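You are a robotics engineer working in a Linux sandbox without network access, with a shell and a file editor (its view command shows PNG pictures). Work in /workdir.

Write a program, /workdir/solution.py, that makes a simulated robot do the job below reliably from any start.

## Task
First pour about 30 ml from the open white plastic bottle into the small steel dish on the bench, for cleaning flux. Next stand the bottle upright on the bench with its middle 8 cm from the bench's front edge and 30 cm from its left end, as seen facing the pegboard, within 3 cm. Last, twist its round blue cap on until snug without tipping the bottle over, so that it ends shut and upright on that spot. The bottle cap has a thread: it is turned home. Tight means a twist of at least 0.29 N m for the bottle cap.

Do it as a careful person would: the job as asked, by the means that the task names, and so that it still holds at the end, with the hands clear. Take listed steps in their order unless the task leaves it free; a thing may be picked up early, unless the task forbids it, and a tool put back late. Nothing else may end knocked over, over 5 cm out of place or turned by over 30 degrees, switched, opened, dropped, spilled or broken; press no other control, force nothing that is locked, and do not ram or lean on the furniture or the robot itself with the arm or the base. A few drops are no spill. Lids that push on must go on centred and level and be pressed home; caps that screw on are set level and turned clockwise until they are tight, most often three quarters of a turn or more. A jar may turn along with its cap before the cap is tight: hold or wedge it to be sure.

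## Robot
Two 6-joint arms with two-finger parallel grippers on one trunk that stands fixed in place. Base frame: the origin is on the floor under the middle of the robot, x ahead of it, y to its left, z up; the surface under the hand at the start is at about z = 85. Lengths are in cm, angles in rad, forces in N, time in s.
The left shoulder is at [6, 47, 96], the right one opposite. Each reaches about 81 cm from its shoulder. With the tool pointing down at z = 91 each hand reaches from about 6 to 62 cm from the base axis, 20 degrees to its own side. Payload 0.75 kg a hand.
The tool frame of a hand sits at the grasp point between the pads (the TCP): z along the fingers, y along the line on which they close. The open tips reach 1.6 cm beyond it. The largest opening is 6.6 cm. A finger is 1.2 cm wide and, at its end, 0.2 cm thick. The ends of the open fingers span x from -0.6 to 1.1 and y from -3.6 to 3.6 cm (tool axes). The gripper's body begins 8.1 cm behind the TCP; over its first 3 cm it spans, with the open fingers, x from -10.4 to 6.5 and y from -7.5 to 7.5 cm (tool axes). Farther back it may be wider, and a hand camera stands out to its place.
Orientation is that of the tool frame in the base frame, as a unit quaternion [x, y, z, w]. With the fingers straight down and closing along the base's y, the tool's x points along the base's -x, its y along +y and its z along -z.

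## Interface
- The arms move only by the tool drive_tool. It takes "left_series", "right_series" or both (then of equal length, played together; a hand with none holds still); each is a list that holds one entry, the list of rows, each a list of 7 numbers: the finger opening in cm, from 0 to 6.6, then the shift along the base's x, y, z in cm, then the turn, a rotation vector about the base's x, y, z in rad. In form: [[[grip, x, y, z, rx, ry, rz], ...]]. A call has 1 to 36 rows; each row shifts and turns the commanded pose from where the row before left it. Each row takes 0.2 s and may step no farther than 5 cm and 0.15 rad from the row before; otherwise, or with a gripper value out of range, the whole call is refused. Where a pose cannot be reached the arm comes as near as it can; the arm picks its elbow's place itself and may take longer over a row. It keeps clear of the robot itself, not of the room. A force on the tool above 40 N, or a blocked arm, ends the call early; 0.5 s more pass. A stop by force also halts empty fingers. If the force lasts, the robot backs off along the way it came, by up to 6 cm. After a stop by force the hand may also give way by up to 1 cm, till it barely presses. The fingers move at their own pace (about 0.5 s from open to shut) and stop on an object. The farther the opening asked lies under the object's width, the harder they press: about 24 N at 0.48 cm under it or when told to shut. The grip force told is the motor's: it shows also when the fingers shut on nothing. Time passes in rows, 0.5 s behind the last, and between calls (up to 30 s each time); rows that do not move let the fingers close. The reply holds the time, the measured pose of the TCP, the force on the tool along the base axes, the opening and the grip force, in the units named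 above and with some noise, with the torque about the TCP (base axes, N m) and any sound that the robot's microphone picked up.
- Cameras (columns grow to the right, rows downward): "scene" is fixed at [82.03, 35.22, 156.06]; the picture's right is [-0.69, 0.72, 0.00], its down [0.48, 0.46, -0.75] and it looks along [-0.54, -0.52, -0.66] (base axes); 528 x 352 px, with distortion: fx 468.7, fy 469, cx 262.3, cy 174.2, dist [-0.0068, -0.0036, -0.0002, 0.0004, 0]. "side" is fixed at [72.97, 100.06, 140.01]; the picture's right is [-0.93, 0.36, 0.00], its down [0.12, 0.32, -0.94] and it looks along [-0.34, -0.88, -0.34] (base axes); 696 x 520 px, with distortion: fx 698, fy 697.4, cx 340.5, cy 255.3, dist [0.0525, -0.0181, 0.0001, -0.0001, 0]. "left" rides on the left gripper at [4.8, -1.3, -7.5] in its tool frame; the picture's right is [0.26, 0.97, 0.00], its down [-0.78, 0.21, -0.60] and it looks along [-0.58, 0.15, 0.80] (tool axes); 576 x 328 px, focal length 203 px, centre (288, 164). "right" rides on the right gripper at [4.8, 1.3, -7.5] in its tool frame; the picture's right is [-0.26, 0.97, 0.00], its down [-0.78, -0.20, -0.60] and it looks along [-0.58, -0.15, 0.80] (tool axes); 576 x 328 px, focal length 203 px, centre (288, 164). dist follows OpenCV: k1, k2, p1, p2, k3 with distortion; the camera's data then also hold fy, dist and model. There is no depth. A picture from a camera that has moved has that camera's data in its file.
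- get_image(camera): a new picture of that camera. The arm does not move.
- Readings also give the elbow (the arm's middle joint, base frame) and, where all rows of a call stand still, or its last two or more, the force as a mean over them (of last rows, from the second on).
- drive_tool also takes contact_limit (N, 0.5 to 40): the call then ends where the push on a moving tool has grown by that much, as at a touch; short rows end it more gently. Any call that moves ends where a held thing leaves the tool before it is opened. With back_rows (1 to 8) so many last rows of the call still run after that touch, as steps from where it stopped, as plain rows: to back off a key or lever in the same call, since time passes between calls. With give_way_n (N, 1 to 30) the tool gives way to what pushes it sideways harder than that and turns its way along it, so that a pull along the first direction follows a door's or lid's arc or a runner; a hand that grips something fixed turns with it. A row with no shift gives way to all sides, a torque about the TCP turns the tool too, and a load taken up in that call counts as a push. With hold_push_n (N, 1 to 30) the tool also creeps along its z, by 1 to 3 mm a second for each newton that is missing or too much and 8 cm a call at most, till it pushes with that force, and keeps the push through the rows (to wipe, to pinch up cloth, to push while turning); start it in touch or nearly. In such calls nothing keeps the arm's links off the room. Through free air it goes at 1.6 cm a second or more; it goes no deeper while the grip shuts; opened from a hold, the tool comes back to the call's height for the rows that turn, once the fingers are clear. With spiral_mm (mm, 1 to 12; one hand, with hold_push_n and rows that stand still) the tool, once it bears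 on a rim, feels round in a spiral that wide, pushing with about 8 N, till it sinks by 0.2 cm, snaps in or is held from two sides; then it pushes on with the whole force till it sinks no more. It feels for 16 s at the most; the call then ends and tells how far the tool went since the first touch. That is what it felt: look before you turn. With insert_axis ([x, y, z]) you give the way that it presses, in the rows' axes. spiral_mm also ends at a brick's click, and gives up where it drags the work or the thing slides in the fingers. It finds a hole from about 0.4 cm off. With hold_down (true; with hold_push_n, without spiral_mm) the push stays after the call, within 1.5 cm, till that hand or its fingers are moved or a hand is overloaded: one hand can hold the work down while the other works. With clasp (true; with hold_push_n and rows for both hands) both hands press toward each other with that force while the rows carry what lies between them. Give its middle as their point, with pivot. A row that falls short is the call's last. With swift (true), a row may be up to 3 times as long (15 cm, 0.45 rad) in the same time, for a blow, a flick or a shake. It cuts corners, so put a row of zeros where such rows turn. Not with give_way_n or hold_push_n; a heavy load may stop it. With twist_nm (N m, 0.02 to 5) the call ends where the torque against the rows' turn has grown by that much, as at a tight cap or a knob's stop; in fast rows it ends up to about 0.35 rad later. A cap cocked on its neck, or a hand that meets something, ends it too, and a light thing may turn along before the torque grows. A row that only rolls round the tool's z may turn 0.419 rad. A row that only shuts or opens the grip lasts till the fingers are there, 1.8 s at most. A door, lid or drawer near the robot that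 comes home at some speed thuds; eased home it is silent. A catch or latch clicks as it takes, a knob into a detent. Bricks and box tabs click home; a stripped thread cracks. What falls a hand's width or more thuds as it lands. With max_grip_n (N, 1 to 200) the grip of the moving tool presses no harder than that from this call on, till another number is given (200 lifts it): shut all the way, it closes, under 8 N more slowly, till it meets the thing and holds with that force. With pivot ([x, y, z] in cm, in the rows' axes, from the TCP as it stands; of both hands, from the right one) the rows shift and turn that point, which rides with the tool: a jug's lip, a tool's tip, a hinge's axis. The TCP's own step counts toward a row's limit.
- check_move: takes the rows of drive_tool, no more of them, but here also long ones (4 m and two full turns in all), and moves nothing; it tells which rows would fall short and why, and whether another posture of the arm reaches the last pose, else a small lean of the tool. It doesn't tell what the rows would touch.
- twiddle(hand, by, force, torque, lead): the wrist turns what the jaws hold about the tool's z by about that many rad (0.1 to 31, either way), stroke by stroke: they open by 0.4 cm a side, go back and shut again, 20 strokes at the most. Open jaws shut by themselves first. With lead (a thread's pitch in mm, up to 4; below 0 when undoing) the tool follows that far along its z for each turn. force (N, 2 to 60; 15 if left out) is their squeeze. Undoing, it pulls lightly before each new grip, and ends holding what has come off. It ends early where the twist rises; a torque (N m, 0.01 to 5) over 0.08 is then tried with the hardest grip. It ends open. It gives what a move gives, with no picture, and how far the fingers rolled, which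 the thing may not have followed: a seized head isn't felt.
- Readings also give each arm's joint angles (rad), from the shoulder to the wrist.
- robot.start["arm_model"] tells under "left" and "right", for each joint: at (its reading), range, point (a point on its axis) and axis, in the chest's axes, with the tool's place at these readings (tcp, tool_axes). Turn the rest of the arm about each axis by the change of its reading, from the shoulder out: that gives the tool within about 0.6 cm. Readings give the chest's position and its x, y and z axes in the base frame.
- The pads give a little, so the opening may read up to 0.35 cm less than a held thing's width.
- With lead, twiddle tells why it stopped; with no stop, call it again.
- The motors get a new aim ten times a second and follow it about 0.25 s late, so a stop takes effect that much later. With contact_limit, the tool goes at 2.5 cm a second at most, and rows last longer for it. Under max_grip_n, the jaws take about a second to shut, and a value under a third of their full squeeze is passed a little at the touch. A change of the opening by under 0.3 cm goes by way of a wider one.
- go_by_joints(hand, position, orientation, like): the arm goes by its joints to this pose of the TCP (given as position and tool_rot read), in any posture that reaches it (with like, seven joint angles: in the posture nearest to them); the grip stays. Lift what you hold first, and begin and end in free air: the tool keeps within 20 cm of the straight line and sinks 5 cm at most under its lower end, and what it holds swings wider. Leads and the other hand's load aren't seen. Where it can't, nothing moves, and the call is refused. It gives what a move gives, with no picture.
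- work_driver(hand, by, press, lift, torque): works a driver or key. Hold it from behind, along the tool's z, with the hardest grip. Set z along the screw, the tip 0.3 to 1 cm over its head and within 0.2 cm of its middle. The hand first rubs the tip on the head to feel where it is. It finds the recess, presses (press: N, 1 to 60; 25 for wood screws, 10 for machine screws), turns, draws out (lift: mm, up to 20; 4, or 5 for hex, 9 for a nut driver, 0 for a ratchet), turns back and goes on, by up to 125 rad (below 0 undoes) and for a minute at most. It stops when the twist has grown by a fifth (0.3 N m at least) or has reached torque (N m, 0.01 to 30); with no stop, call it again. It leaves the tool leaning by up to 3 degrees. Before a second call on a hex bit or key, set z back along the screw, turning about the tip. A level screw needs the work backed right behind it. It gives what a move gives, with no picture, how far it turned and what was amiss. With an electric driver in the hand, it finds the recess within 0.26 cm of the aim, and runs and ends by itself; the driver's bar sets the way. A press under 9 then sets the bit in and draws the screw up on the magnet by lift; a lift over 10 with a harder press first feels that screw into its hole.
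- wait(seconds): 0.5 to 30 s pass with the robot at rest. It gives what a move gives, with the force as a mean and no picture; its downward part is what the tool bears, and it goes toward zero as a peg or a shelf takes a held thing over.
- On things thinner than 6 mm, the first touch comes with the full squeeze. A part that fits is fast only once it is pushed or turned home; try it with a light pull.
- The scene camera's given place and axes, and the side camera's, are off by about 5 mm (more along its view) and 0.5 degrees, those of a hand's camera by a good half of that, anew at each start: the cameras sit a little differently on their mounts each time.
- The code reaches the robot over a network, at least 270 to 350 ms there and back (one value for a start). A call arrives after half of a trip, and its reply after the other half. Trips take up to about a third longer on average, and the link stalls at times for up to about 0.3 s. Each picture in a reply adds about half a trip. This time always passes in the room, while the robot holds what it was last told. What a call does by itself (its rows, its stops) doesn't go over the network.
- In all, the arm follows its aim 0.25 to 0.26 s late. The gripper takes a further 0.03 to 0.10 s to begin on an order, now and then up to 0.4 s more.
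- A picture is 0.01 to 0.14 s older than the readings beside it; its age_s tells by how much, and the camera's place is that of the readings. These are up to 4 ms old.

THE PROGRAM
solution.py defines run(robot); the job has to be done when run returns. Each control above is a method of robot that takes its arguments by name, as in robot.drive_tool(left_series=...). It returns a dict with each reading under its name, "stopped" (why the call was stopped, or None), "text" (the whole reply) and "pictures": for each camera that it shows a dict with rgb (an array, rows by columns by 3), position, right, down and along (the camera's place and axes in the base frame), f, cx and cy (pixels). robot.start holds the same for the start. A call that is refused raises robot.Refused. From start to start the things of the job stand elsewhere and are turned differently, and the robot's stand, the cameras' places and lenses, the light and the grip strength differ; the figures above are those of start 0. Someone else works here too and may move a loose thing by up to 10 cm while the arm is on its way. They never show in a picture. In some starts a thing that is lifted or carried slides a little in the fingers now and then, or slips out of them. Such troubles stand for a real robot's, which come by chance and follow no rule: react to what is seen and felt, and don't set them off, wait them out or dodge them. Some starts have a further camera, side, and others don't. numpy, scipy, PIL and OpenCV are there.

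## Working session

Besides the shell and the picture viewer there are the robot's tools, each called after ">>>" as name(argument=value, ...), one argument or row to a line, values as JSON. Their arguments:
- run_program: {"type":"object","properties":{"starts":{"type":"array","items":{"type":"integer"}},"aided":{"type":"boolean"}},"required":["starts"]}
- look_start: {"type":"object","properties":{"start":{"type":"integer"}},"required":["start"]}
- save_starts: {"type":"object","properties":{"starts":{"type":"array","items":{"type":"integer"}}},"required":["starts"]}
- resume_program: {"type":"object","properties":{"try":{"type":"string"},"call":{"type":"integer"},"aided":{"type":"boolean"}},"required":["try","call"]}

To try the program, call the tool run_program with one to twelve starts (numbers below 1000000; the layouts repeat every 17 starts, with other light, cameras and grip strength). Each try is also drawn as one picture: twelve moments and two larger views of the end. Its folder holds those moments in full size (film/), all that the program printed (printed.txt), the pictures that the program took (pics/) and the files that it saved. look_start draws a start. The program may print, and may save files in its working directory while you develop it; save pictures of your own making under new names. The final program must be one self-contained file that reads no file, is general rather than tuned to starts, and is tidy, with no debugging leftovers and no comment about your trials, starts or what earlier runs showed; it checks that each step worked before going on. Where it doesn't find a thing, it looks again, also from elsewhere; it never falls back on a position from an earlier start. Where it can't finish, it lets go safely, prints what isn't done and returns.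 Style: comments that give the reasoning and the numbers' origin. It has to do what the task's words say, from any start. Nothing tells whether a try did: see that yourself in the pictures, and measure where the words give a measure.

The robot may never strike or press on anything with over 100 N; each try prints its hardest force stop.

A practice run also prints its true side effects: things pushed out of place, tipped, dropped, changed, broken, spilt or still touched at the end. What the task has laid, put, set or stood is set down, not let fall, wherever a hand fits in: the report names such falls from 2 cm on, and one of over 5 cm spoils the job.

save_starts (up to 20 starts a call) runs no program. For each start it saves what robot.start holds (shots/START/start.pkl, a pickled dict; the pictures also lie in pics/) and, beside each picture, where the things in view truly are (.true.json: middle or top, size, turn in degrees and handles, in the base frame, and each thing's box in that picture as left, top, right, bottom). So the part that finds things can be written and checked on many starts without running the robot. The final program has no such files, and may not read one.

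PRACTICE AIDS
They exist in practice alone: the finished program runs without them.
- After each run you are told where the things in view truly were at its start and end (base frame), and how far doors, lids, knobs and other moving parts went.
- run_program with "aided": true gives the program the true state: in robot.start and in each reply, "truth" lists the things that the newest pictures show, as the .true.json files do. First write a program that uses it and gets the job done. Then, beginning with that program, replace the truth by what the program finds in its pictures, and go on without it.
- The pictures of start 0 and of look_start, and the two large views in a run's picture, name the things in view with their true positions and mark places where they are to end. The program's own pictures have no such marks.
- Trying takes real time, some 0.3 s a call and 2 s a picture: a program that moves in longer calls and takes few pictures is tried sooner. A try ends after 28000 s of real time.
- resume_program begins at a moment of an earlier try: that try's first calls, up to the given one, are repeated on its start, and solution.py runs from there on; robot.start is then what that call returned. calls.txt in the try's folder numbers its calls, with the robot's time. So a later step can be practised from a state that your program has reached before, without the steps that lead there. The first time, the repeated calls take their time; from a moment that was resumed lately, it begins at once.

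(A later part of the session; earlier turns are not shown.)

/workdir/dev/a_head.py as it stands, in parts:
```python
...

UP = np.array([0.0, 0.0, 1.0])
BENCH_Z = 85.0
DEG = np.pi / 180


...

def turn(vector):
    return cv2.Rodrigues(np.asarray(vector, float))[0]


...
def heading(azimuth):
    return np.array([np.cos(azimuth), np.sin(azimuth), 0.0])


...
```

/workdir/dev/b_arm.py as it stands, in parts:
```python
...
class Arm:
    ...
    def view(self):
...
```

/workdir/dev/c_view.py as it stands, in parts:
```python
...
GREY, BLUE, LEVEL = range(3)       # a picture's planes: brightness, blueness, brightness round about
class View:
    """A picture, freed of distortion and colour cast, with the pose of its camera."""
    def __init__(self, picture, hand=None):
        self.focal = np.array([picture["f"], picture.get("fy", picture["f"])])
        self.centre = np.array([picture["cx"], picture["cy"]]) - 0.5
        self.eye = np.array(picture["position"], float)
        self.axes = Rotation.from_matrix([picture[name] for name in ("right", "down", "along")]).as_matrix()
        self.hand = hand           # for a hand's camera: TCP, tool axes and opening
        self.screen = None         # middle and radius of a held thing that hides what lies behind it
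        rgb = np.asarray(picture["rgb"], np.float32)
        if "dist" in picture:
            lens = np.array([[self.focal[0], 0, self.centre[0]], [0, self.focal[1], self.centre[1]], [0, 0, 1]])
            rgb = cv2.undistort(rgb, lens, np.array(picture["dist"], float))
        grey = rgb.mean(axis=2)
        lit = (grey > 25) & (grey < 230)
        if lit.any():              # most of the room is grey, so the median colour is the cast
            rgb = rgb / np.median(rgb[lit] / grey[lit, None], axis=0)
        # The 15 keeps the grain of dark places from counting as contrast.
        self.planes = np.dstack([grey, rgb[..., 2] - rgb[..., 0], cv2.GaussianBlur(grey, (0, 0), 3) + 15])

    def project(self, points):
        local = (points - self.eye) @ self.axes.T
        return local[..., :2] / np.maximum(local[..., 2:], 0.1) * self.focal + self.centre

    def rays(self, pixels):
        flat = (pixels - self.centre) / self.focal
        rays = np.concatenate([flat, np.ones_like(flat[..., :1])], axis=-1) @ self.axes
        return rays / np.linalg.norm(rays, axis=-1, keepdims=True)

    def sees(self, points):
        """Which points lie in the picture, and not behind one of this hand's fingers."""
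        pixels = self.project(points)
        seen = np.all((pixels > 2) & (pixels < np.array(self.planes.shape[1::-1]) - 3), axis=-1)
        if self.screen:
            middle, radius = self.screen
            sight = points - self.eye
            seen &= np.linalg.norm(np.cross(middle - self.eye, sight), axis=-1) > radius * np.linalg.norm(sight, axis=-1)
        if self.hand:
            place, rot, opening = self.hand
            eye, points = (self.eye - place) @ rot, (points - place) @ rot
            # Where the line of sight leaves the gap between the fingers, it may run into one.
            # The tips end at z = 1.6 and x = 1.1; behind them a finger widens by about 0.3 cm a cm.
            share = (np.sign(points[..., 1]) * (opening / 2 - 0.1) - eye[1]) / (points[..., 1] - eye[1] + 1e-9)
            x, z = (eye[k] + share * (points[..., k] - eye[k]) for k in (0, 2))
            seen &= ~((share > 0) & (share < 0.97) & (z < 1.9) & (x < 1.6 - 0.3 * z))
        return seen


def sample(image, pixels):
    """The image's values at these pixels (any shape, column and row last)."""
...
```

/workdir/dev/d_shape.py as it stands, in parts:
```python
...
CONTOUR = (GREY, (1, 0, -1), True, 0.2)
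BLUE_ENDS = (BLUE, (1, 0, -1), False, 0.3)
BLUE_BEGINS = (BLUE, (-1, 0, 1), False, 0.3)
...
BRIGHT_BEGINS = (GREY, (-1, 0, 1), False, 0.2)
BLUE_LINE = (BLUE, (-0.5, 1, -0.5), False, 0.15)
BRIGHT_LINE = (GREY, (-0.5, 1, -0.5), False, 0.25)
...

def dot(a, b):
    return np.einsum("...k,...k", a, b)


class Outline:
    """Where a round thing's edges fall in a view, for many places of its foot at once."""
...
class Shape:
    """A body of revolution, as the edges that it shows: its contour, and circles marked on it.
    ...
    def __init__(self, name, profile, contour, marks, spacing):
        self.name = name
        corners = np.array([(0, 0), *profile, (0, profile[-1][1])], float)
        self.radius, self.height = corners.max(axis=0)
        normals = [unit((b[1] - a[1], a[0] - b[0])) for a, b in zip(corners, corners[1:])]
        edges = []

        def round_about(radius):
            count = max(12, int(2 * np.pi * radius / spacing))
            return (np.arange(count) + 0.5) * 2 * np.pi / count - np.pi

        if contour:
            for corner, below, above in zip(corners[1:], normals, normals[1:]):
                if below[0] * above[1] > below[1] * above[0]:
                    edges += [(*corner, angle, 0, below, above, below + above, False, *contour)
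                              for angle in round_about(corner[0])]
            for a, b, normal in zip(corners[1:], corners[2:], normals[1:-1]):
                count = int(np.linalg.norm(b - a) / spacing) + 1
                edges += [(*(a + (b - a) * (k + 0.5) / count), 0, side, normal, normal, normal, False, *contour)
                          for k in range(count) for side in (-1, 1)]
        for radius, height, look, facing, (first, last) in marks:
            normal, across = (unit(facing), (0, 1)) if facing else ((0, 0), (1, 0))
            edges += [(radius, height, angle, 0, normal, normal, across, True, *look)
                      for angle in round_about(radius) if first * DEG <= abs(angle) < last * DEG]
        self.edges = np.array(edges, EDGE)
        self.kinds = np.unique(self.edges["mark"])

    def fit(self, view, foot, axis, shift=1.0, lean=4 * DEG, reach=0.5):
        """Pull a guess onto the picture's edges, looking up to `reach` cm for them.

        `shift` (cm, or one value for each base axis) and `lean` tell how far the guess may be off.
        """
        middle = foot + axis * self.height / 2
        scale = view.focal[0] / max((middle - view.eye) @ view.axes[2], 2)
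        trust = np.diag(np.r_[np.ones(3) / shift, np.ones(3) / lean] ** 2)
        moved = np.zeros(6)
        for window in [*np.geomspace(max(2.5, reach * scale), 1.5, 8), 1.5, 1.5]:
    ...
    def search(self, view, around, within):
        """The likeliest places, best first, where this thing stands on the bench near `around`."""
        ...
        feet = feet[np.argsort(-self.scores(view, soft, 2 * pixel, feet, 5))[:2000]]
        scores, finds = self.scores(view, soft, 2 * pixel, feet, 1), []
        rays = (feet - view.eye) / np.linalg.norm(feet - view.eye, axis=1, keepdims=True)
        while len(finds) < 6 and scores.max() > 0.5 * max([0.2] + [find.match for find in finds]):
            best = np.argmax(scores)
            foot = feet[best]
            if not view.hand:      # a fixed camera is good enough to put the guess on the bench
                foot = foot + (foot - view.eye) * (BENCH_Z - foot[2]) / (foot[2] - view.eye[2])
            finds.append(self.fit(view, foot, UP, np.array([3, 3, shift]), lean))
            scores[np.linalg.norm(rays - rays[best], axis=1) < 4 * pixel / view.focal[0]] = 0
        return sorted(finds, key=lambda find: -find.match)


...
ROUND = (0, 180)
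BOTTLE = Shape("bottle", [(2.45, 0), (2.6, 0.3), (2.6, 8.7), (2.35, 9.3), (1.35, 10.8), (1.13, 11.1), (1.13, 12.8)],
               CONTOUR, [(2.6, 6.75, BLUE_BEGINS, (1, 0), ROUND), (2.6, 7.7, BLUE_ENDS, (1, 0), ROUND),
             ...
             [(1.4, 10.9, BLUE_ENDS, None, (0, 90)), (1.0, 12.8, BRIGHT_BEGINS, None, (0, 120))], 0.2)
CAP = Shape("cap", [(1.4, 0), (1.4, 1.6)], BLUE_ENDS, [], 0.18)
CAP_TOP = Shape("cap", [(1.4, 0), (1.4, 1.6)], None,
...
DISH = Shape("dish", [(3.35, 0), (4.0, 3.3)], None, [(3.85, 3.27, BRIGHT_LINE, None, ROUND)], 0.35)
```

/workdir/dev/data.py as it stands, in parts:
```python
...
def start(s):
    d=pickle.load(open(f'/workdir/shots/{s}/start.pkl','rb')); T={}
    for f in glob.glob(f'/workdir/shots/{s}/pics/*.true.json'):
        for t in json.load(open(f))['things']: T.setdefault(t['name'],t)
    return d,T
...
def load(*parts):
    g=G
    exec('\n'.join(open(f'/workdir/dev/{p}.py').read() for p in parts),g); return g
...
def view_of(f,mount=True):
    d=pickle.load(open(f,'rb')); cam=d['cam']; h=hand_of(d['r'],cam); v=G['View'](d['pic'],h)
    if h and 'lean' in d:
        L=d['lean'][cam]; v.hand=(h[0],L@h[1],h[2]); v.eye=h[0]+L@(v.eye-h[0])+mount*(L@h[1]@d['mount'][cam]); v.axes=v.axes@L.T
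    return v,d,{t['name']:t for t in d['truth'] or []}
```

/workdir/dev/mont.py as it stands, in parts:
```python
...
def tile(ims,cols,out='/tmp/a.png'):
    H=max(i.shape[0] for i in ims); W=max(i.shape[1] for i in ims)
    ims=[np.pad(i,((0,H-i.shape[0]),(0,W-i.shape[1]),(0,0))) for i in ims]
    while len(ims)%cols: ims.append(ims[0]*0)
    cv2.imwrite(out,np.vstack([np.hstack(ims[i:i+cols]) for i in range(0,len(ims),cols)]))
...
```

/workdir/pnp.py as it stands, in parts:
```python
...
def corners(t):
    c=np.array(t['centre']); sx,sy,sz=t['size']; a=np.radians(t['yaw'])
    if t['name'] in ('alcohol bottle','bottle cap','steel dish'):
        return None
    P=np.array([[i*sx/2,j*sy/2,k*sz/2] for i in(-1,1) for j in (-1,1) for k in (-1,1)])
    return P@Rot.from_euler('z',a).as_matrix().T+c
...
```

View /tmp/a.png

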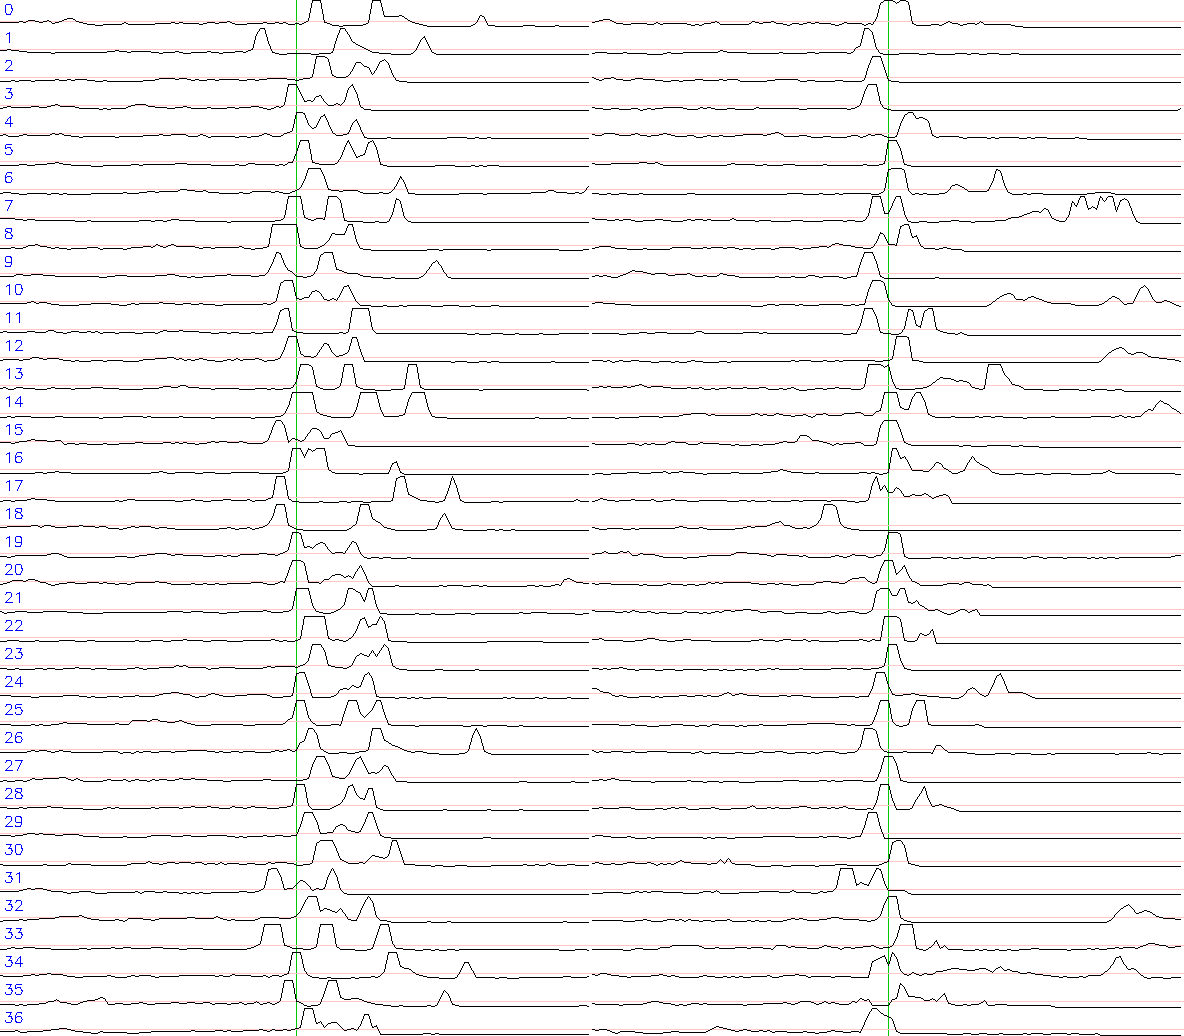

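```bash
cd /workdir
cat > dev/d2_bench.py <<'E'


# ---------------------------------------------------------------- the bench's edges

def bench_edge(view, inside, outward, length):
    """The first straight edge on the bench's plane on the way `outward` from the point `inside`.

    It is followed for `length` cm to either side. Gives a point on it and its normal, or None.
    """
    steps, along = np.arange(0, 45, 0.2), np.arange(-length, length, 0.2)
    # The bench stands about square to the robot; a hand's camera adds its own lean.
    normals = [turn(UP * angle) @ outward for angle in np.arange(-20, 21) * (0.4 if view.hand else 0.2) * DEG]
    contrast = np.zeros((len(normals), len(steps) - 2))
    for row, normal in zip(contrast, normals):
        points = inside + steps[:, None, None] * normal + along[:, None] * np.cross(UP, normal)
        values = sample(view.planes, view.project(points))
        grey = np.where(view.sees(points), values[..., GREY], np.nan)
        # What lies beyond the edge changes along it, so it is judged in pieces of 3 cm,
        # of which two in three must show it.
        rise = (grey[2:] - grey[:-2]) / values[1:-1, :, LEVEL]
        pieces = abs(rise.reshape(len(rise), -1, 15).mean(axis=2))
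        enough = np.isfinite(pieces).sum(axis=1) >= 3
        if enough.any():
            row[enough] = np.nanpercentile(pieces[enough], 35, axis=1)
    clear = np.flatnonzero(contrast.max(axis=0) > 0.11)      # the bench's mottling stays under 0.08
    if not len(clear):
        return None
    near = contrast[:, clear[0]:clear[0] + 5]
    angle, step = np.unravel_index(np.argmax(near), near.shape)
    return inside + steps[1 + clear[0] + step] * normals[angle], normals[angle]


def spot_in(view, inside):
    """Where the bottle is to stand, by the edges in this view; `inside` is any point amid the things."""
    end = bench_edge(view, inside, heading(np.pi / 2), 12)
    if end is None:
        return None
    abreast = end[0] - 22 * end[1]                           # the front edge is followed from 4 to 40 cm
    front = bench_edge(view, abreast, heading(np.pi), 18)
    if front is None:
        return None
    on_front = front[0] + np.cross(UP, front[1]) * (FROM_END + (front[0] - end[0]) @ end[1])
    return on_front - FROM_FRONT * front[1]
E
python3 - <<'E'
s=open('/workdir/dev/a_head.py').read()
s=s.replace('''UP = np.array([0.0, 0.0, 1.0])
BENCH_Z = 85.0
DEG = np.pi / 180
''','''POUR_ML = 30.0                     # these five come from the task; lengths are in cm throughout
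FROM_FRONT, FROM_END = 8.0, 30.0
TIGHT_NM = 0.29
BENCH_Z = 85.0

UP = np.array([0.0, 0.0, 1.0])
DEG = np.pi / 180
''')
open('/workdir/dev/a_head.py','w').write(s)
s=open('/workdir/dev/d_shape.py').read()
s=s.replace('''    def fit(self, view, foot, axis, shift=1.0, lean=4 * DEG, reach=0.5):
''','''    def fit(self, view, foot, axis, **doubt):
        """The best fit from guesses a little nearer and farther, as shading can pass for a narrower contour."""
        sight = foot + axis * self.height / 2 - view.eye
        return max((self.pull(view, foot + sight * share, axis, **doubt) for share in (-0.06, -0.03, 0, 0.03, 0.06)),
                   key=lambda seen: seen.match)

    def pull(self, view, foot, axis, shift=1.0, lean=4 * DEG, reach=0.5):
''')
s=s.replace("finds.append(self.fit(view, foot, UP, np.array([3, 3, shift]), lean))","fit = self.fit if view.hand else self.pull\n            finds.append(fit(view, foot, UP, shift=np.array([3, 3, shift]), lean=lean))")
i=s.index("BOTTLE = Shape"); j=s.index("CAP = Shape")
s=s[:i]+'''BODY = [(2.3, 0), (2.6, 0.3), (2.6, 8.8), (2.41, 9.3), (1.94, 10), (1.45, 10.75), (1.14, 11.2), (1.14, 12.8)]
BOTTLE = Shape("bottle", BODY, CONTOUR, [(2.6, 6.9, BLUE_BEGINS, (1, 0), ROUND), (2.6, 7.79, BLUE_ENDS, (1, 0), ROUND),
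                                         (1.38, 11.0, DARK_LINE, (1, 0), ROUND)], 0.4)
NECK = Shape("bottle", BODY, None, [(1.4, 10.9, BLUE_ENDS, None, (0, 100)), (1.14, 11.1, BLUE_BEGINS, None, (0, 80)),
                                    (1.0, 12.8, BRIGHT_BEGINS, None, (0, 120)), (2.58, 8.85, CONTOUR, None, (65, 125))], 0.2)
'''+s[j:]
s=s.replace('BLUE_LINE = (BLUE, (-0.5, 1, -0.5), False, 0.15)','DARK_LINE = (GREY, (0.5, -1, 0.5), False, 0.3)')
s=s.replace("        self.radius, self.height = corners.max(axis=0)\n","        self.profile, (self.radius, self.height) = corners[1:-1], corners.max(axis=0)\n")
open('/workdir/dev/d_shape.py','w').write(s)
E
cat > /tmp/r.py <<'E'
import sys; sys.path.insert(0,'/workdir/dev')
from data import *; from mont import tile
globals().update(load('a_head','c_view','d_shape','d2_bench'))
np.set_printoptions(suppress=True,precision=1,linewidth=200)
for s in range(37):
    d,T=start(s); out='%2d'%s
    c=np.r_[np.array(T['bench left end']['top'][:2])+[-19,20],85]; goal=c+[8,-30,0]; b=np.array(T['alcohol bottle']['centre'])
    ins=np.r_[np.mean([T[n]['centre'][:2] for n in('alcohol bottle','steel dish','bottle cap')],0),85]
    for cam in('scene','side'):
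        if cam not in d['pictures']: continue
        v=View(d['pictures'][cam]); g=spot_in(v,ins); f=BOTTLE.search(v,b,5)
        out+=' | %s %s m%.2f rel %s'%(cam,None if g is None else (g-goal)[:2],f[0].match if f else 0,None if g is None or not f else (g-goal-f[0].foot+b)[:2])
    print(out)
for f in sorted(glob.glob('runs/007*/p*_s[12].pkl')):
    v,d,T=view_of(f)
    if d['cam']!='left': continue
    _,T=start(int(f.split('/')[1][9:])); c=np.r_[np.array(T['bench left end']['top'][:2])+[-19,20],85]; goal=c+[8,-30,0]
    ins=np.r_[np.mean([T[n]['centre'][:2] for n in('alcohol bottle','steel dish','bottle cap')],0),85]
    g=spot_in(v,ins); print(f[5:],v.hand[0],None if g is None else (g-goal)[:2])
E
time python3 /tmp/r.py
```

```text
 0 | scene [-1.   0.1] m0.60 rel [-0.4  0.4] | side [-0.5  0.8] m0.70 rel [0.2 0.5]
 1 | scene [ 1.8 -1. ] m0.45 rel [ 0.7 -0.5] | side [ 0.  -0.8] m0.69 rel [ 0.2 -0.6]
 2 | scene [-1.4 -0.5] m0.55 rel [-0.1 -0.3] | side [-0.3  0. ] m0.72 rel [ 0.4 -0.3]
 3 | scene [ 0.  -0.7] m0.55 rel [-0.1 -0.2] | side None m0.63 rel None
 4 | scene [-0.1  1.3] m0.65 rel [0.2 0.3] | side [0.6 0.3] m0.55 rel [ 0.  -0.2]
 5 | scene [-0.4  0.3] m0.50 rel [-0.2  0.1] | side [ 0.7 -0.2] m0.47 rel [ 0.1 -0.4]
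 6 | scene [-0.6  0.6] m0.48 rel [0.1 0.6] | side [-0.6 -0.2] m0.63 rel [-0.2  0.7]
 7 | scene [ 0.  -0.5] m0.53 rel [-0.1 -0.1] | side None m0.66 rel None
 8 | scene [0.3 0.9] m0.57 rel [-0.5  1.1] | side None m0.66 rel None
 9 | scene [ 1.  -1.2] m0.47 rel [ 0.6 -0.6] | side [-0.7 -0.3] m0.61 rel [1.  0.4]
10 | scene [ 0.5 -0.5] m0.52 rel [ 0.2 -0.3] | side [-0.7 -0.4] m0.59 rel [-0.2  1.7]
11 | scene [ 0.6 -1. ] m0.57 rel [-0. -0.] | side [-1.2 -0.3] m0.68 rel [-0.4 -0.1]
12 | scene [0.2 0.5] m0.47 rel [-0.1 -0.1] | side [ 0.3 -1.6] m0.61 rel [ 0.  -1.3]
13 | scene [-0.3 -0.7] m0.53 rel [ 0.2 -0. ] | side [ 0.6 -0.8] m0.67 rel [ 0.8 -0.5]
14 | scene [-0.3  0.2] m0.35 rel [-0.5  0.2] | side [ 0.1 -0.2] m0.67 rel [-0.4  0.3]
15 | scene [ 0.9 -0. ] m0.54 rel [ 0.1 -0. ] | side [ 0.7 -0.4] m0.69 rel [ 0.4 -0.6]
16 | scene [0.  0.3] m0.51 rel [ 0.2 -0.3] | side [-1.2 -0.1] m0.65 rel [-0.7  0.7]
17 | scene [ 0.9 -0.7] m0.51 rel [ 0.2 -0.2] | side [ 0.4 -1.1] m0.64 rel [-0.2 -1.5]
18 | scene [ 0.8 -3.1] m0.58 rel [ 0.4 -1.2] | side [11.3 -0.8] m0.63 rel [11.3  0.8]
19 | scene [  0.1 -15.5] m0.64 rel [  0.1 -15.7] | side [-1.7  2.1] m0.66 rel [-0.6  1.2]
20 | scene [0.1 0. ] m0.52 rel [-0.2  0.2] | side [0.9 0.3] m0.60 rel [-0.2  0.2]
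21 | scene [-0.1 -0. ] m0.54 rel [0.1 0.2] | side [0.1 0.6] m0.58 rel [-0.3  0.3]
22 | scene [-1.2  0.4] m0.59 rel [-0.5  0.4] | side [-0.2 -0.1] m0.65 rel [1.2 0.6]
23 | scene [-1.   0.4] m0.53 rel [ 0.3 -0.1] | side [-0.8 -0.7] m0.66 rel [-0.1  0.1]
24 | scene [-0.4 -0.3] m0.54 rel [-0.1 -0.5] | side [-0.3  0.8] m0.69 rel [0.1 0.2]
25 | scene [-0.2 -0.2] m0.56 rel [ 0.1 -0.2] | side [-1.1 -0.9] m0.65 rel [-0.2 -0.1]
26 | scene [-0.7 -1.1] m0.47 rel [-0.  0.] | side [0.1 0.6] m0.70 rel [0.3 0.5]
27 | scene [-1.1  0.1] m0.45 rel [-0.2  0.1] | side [-0.6 -0.4] m0.68 rel [-0.2 -0.1]
28 | scene [-0.2 -0.3] m0.65 rel [-0.2 -0.1] | side [ 0.2 -0. ] m0.60 rel [ 0.  -0.1]
29 | scene [-0.7 -0.8] m0.48 rel [-0.2 -0. ] | side [-0.6 -0.5] m0.63 rel [-0.1  0.5]
30 | scene [-1.7  0.4] m0.54 rel [-0.3 -0.2] | side [-1.6  2.3] m0.66 rel [-0.6  1.2]
31 | scene [ 1.2 -2.2] m0.63 rel [ 0.6 -0.9] | side [-0.1 -0.1] m0.63 rel [ 0.2 -0. ]
32 | scene [-0.6  0.3] m0.59 rel [0.4 0.1] | side [-2.  -1.6] m0.68 rel [-0.1  0.5]
33 | scene [1.2 0.9] m0.46 rel [-0.2 -0.3] | side [ 0.2 -0.5] m0.56 rel [-0.1  0.7]
34 | scene [-0.   0.4] m0.47 rel [0.  1.1] | side [-0.1  0.4] m0.65 rel [0.9 0.4]
35 | scene [ 0.4 -1.3] m0.70 rel [ 0.4 -0.2] | side [ 0.6 -2.1] m0.64 rel [ 0.3 -1.5]
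36 | scene [-0.5 -0.9] m0.67 rel [ 0.  -0.1] | side [-0.5 -1.7] m0.60 rel [-0. -1.]
007_start0/p002_left_s1.pkl [ 23.9  20.1 113.6] [7.6 0.6]
007_start0/p004_left_s2.pkl [ 36.   16.1 112.2] None
007_start12/p002_left_s1.pkl [ 24.   19.9 113.6] [  0.3 -24.3]
007_start12/p004_left_s2.pkl [ 36.1  16.1 112.2] None
007_start14/p002_left_s1.pkl [ 23.8  20.1 113.1] [-0.   0.9]
007_start14/p004_left_s2.pkl [ 36.1  15.9 112.3] None
007_start16/p002_left_s1.pkl [ 24.   20.  112.8] [-0.4  0. ]
007_start16/p004_left_s2.pkl [ 36.   15.9 112.3] None
007_start2/p002_left_s1.pkl [ 24.1  20.1 113.2] [ -3.5 -16.4]
007_start2/p004_left_s2.pkl [ 36.   16.  112.2] None
007_start6/p002_left_s1.pkl [ 24.   20.1 113.4] [  0.  -23.6]
007_start6/p004_left_s2.pkl [ 36.1  16.1 112.3] None
007_start8/p002_left_s1.pkl [ 24.   19.9 113.3] [-0.   0.3]
007_start8/p004_left_s2.pkl [ 36.   16.1 112.3] None
007_start9/p002_left_s1.pkl [ 24.   19.9 113.2] [7.3 2.2]
007_start9/p004_left_s2.pkl [ 36.   15.8 112.2] None
real	2m0.114s
user	1m58.257s
sys	0m1.427s
```

```bash
cd /workdir && python3 - <<'E'
s=open('/workdir/dev/c_view.py').read()
s=s.replace('''        self.screen = None         # middle and radius of a held thing that hides what lies behind it
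''','''        self.screens = []          # balls (x, y, z, radius) round whatever hides a part of the picture
''')
s=s.replace('''        if self.screen:
            middle, radius = self.screen
            sight = points - self.eye
            seen &= np.linalg.norm(np.cross(middle - self.eye, sight), axis=-1) > radius * np.linalg.norm(sight, axis=-1)
''','''        sight = points - self.eye
        for ball in self.screens:
            middle = ball[:3] - self.eye
            seen &= sight @ middle < np.sqrt(max(middle @ middle - ball[3] ** 2, 0) * dot(sight, sight))
''')
open('/workdir/dev/c_view.py','w').write(s)
s=open('/workdir/dev/d_shape.py').read()
s=s.replace('''def dot(a, b):
    return np.einsum("...k,...k", a, b)


''','')
s=s.replace('''    def fit(self, view, foot''','''    def balls(self, foot, axis=UP, margin=0.0):
        """Balls (x, y, z, radius) along its axis that stand in for it."""
        count = int(self.height / self.radius) + 1
        heights = (np.arange(count) + 0.5) * self.height / count
        radii = np.interp(heights - self.radius / 2, self.profile[:, 1], self.profile[:, 0])
        return np.column_stack([foot + np.outer(heights, axis), 1.15 * radii + margin])

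    def fit(self, view, foot''',1)
open('/workdir/dev/d_shape.py','w').write(s)
s=open('/workdir/dev/a_head.py').read()
s=s.replace('''def turn(vector):''','''def dot(a, b):
    return np.einsum("...k,...k", a, b)


def turn(vector):''')
open('/workdir/dev/a_head.py','w').write(s)
E
cat > /tmp/r.py <<'E'
import sys; sys.path.insert(0,'/workdir/dev')
from data import *; from mont import tile
globals().update(load('a_head','c_view','d_shape','d2_bench'))
np.set_printoptions(suppress=True,precision=1,linewidth=200)
ims=[]
def test(v,T,tag):
    c=np.r_[np.array(T['bench left end']['top'][:2])+[-19,20],85]; goal=c+[8,-30,0]
    ins=np.r_[np.mean([T[n]['centre'][:2] for n in('alcohol bottle','steel dish','bottle cap')],0),85]
    S=[]
    for sh,n in((BOTTLE,'alcohol bottle'),(DISH,'steel dish')):
        b=np.r_[T[n]['centre'][:2],85]; f=sh.search(v,b,5); S+=list(sh.balls(f[0].foot if f and f[0].match>.3 else b,margin=.8))
    v.screens=S; g=spot_in(v,ins); print(tag,None if g is None else (g-goal)[:2])
    X,Y=np.meshgrid(np.arange(60,8,-.25),np.arange(42,-30,-.25),indexing='ij'); P=np.dstack([X,Y,X*0+85])
    im=np.clip(255*(sample(v.planes,v.project(P))[...,0]*v.sees(P)/200).clip(0)**.6,0,255).astype(np.uint8); im=cv2.cvtColor(im,cv2.COLOR_GRAY2BGR)
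    for q,col in((c,(0,0,255)),(None if g is None else g-[8,-30,0],(0,255,0))):
        if q is not None: cv2.circle(im,(int((42-q[1])*4),int((60-q[0])*4)),2,col,-1)
    cv2.putText(im,tag,(3,14),0,.5,(0,255,255),1); ims.append(im)
for s,cam in((19,'scene'),(18,'side'),(3,'side'),(7,'side'),(8,'side'),(17,'scene'),(35,'scene')):
    d,T=start(s); test(View(d['pictures'][cam]),T,'%d %s'%(s,cam))
for f in sorted(glob.glob('runs/007*/p*left_s1.pkl')):
    v,d,T=view_of(f); s=int(f.split('/')[1][9:]); test(v,start(s)[1],'L%d'%s)
tile(ims,5)
E
rm -f /tmp/a.png; time python3 /tmp/r.py
```

```text
19 scene [0.1 0.4]
18 side [-0.2 -0.8]
3 side [-1.1 -1.5]
7 side None
8 side [ 0.6 -0.5]
17 scene [ 0.9 -0.7]
35 scene [ 0.4 -1.4]
L0 [8.2 0.1]
L12 [-0.8 -0.4]
L14 [-0.   0.9]
L16 [9.5 0.8]
L2 [11.8 -0. ]
L6 [9.4 1.3]
L8 [-0.   0.3]
L9 [ 11.1 -11.9]
real	0m31.330s
user	0m30.953s
sys	0m0.746s
```

View /tmp/a.png

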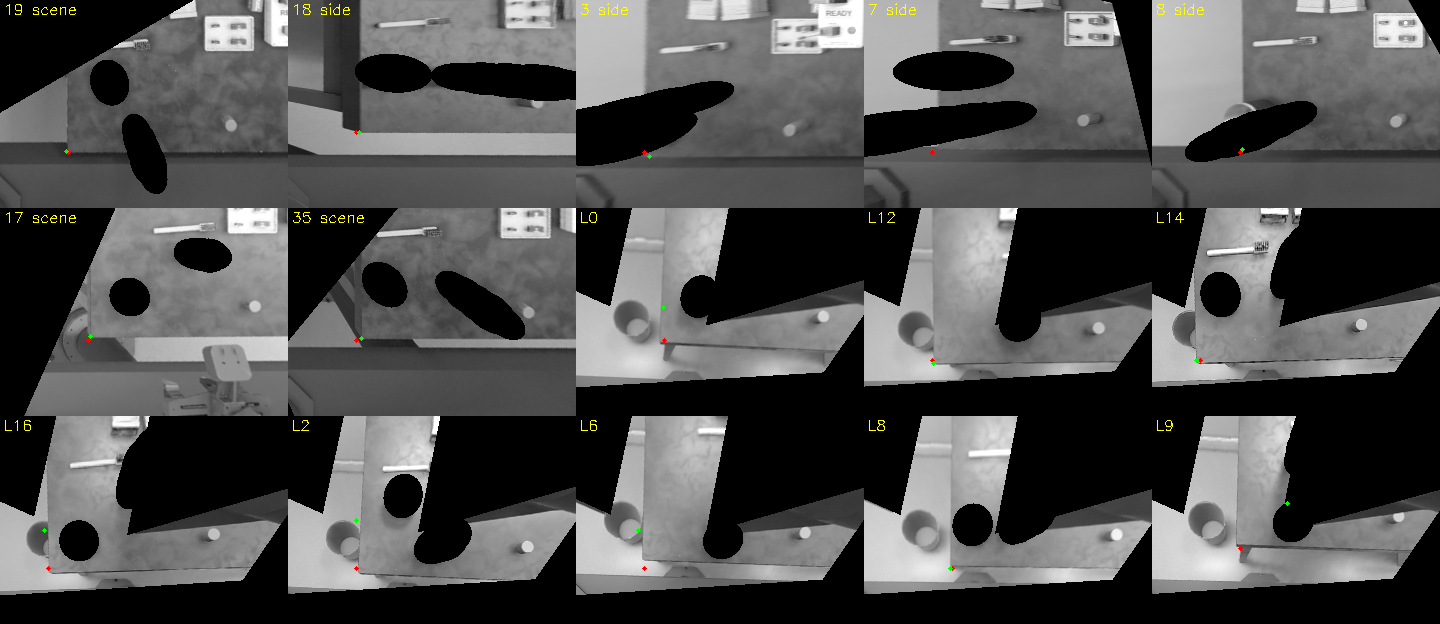

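```bash
cd /workdir && python3 - <<'E'
s=open('/workdir/dev/c_view.py').read()
s=s.replace("(x < 1.6 - 0.3 * z))","(x < 1.9 - 0.37 * z))").replace("about 0.3 cm a cm","about 0.35 cm a cm")
open('/workdir/dev/c_view.py','w').write(s)
E
cat > /tmp/r2.py <<'E'
import sys; sys.path.insert(0,'/workdir/dev')
from data import *; from mont import tile
globals().update(load('a_head','c_view','d_shape','d2_bench'))
ims=[]
for f in ['runs/007_start0/p002_left_s1.pkl','runs/007_start9/p002_left_s1.pkl','runs/010_start0/p025_right_over.pkl','runs/010_start3/p011_left_grasp.pkl']:
    v,d,T=view_of(f); px=np.mgrid[0:576,0:328].T.astype(float); m=v.sees(v.eye+v.rays(px)*30)
    im=(255*(d['pic']['rgb'][:,:,::-1]/255)**.5).astype(np.uint8).copy(); e=cv2.morphologyEx(m.astype(np.uint8),cv2.MORPH_GRADIENT,np.ones((2,2))); im[e>0]=(0,0,255); ims.append(im)
tile(ims,2)
E
rm -f /tmp/a.png; python3 /tmp/r.py | tail -8;  python3 /tmp/r2.py
```

```text
L0 [-1.8  0.7]
L12 [-0.8 -0.4]
L14 [-0.   0.9]
L16 [-0.4  0. ]
L2 [-2.9 -1.1]
L6 [0.8 0.4]
L8 [-0.   0.3]
L9 [  2.1 -11. ]
```

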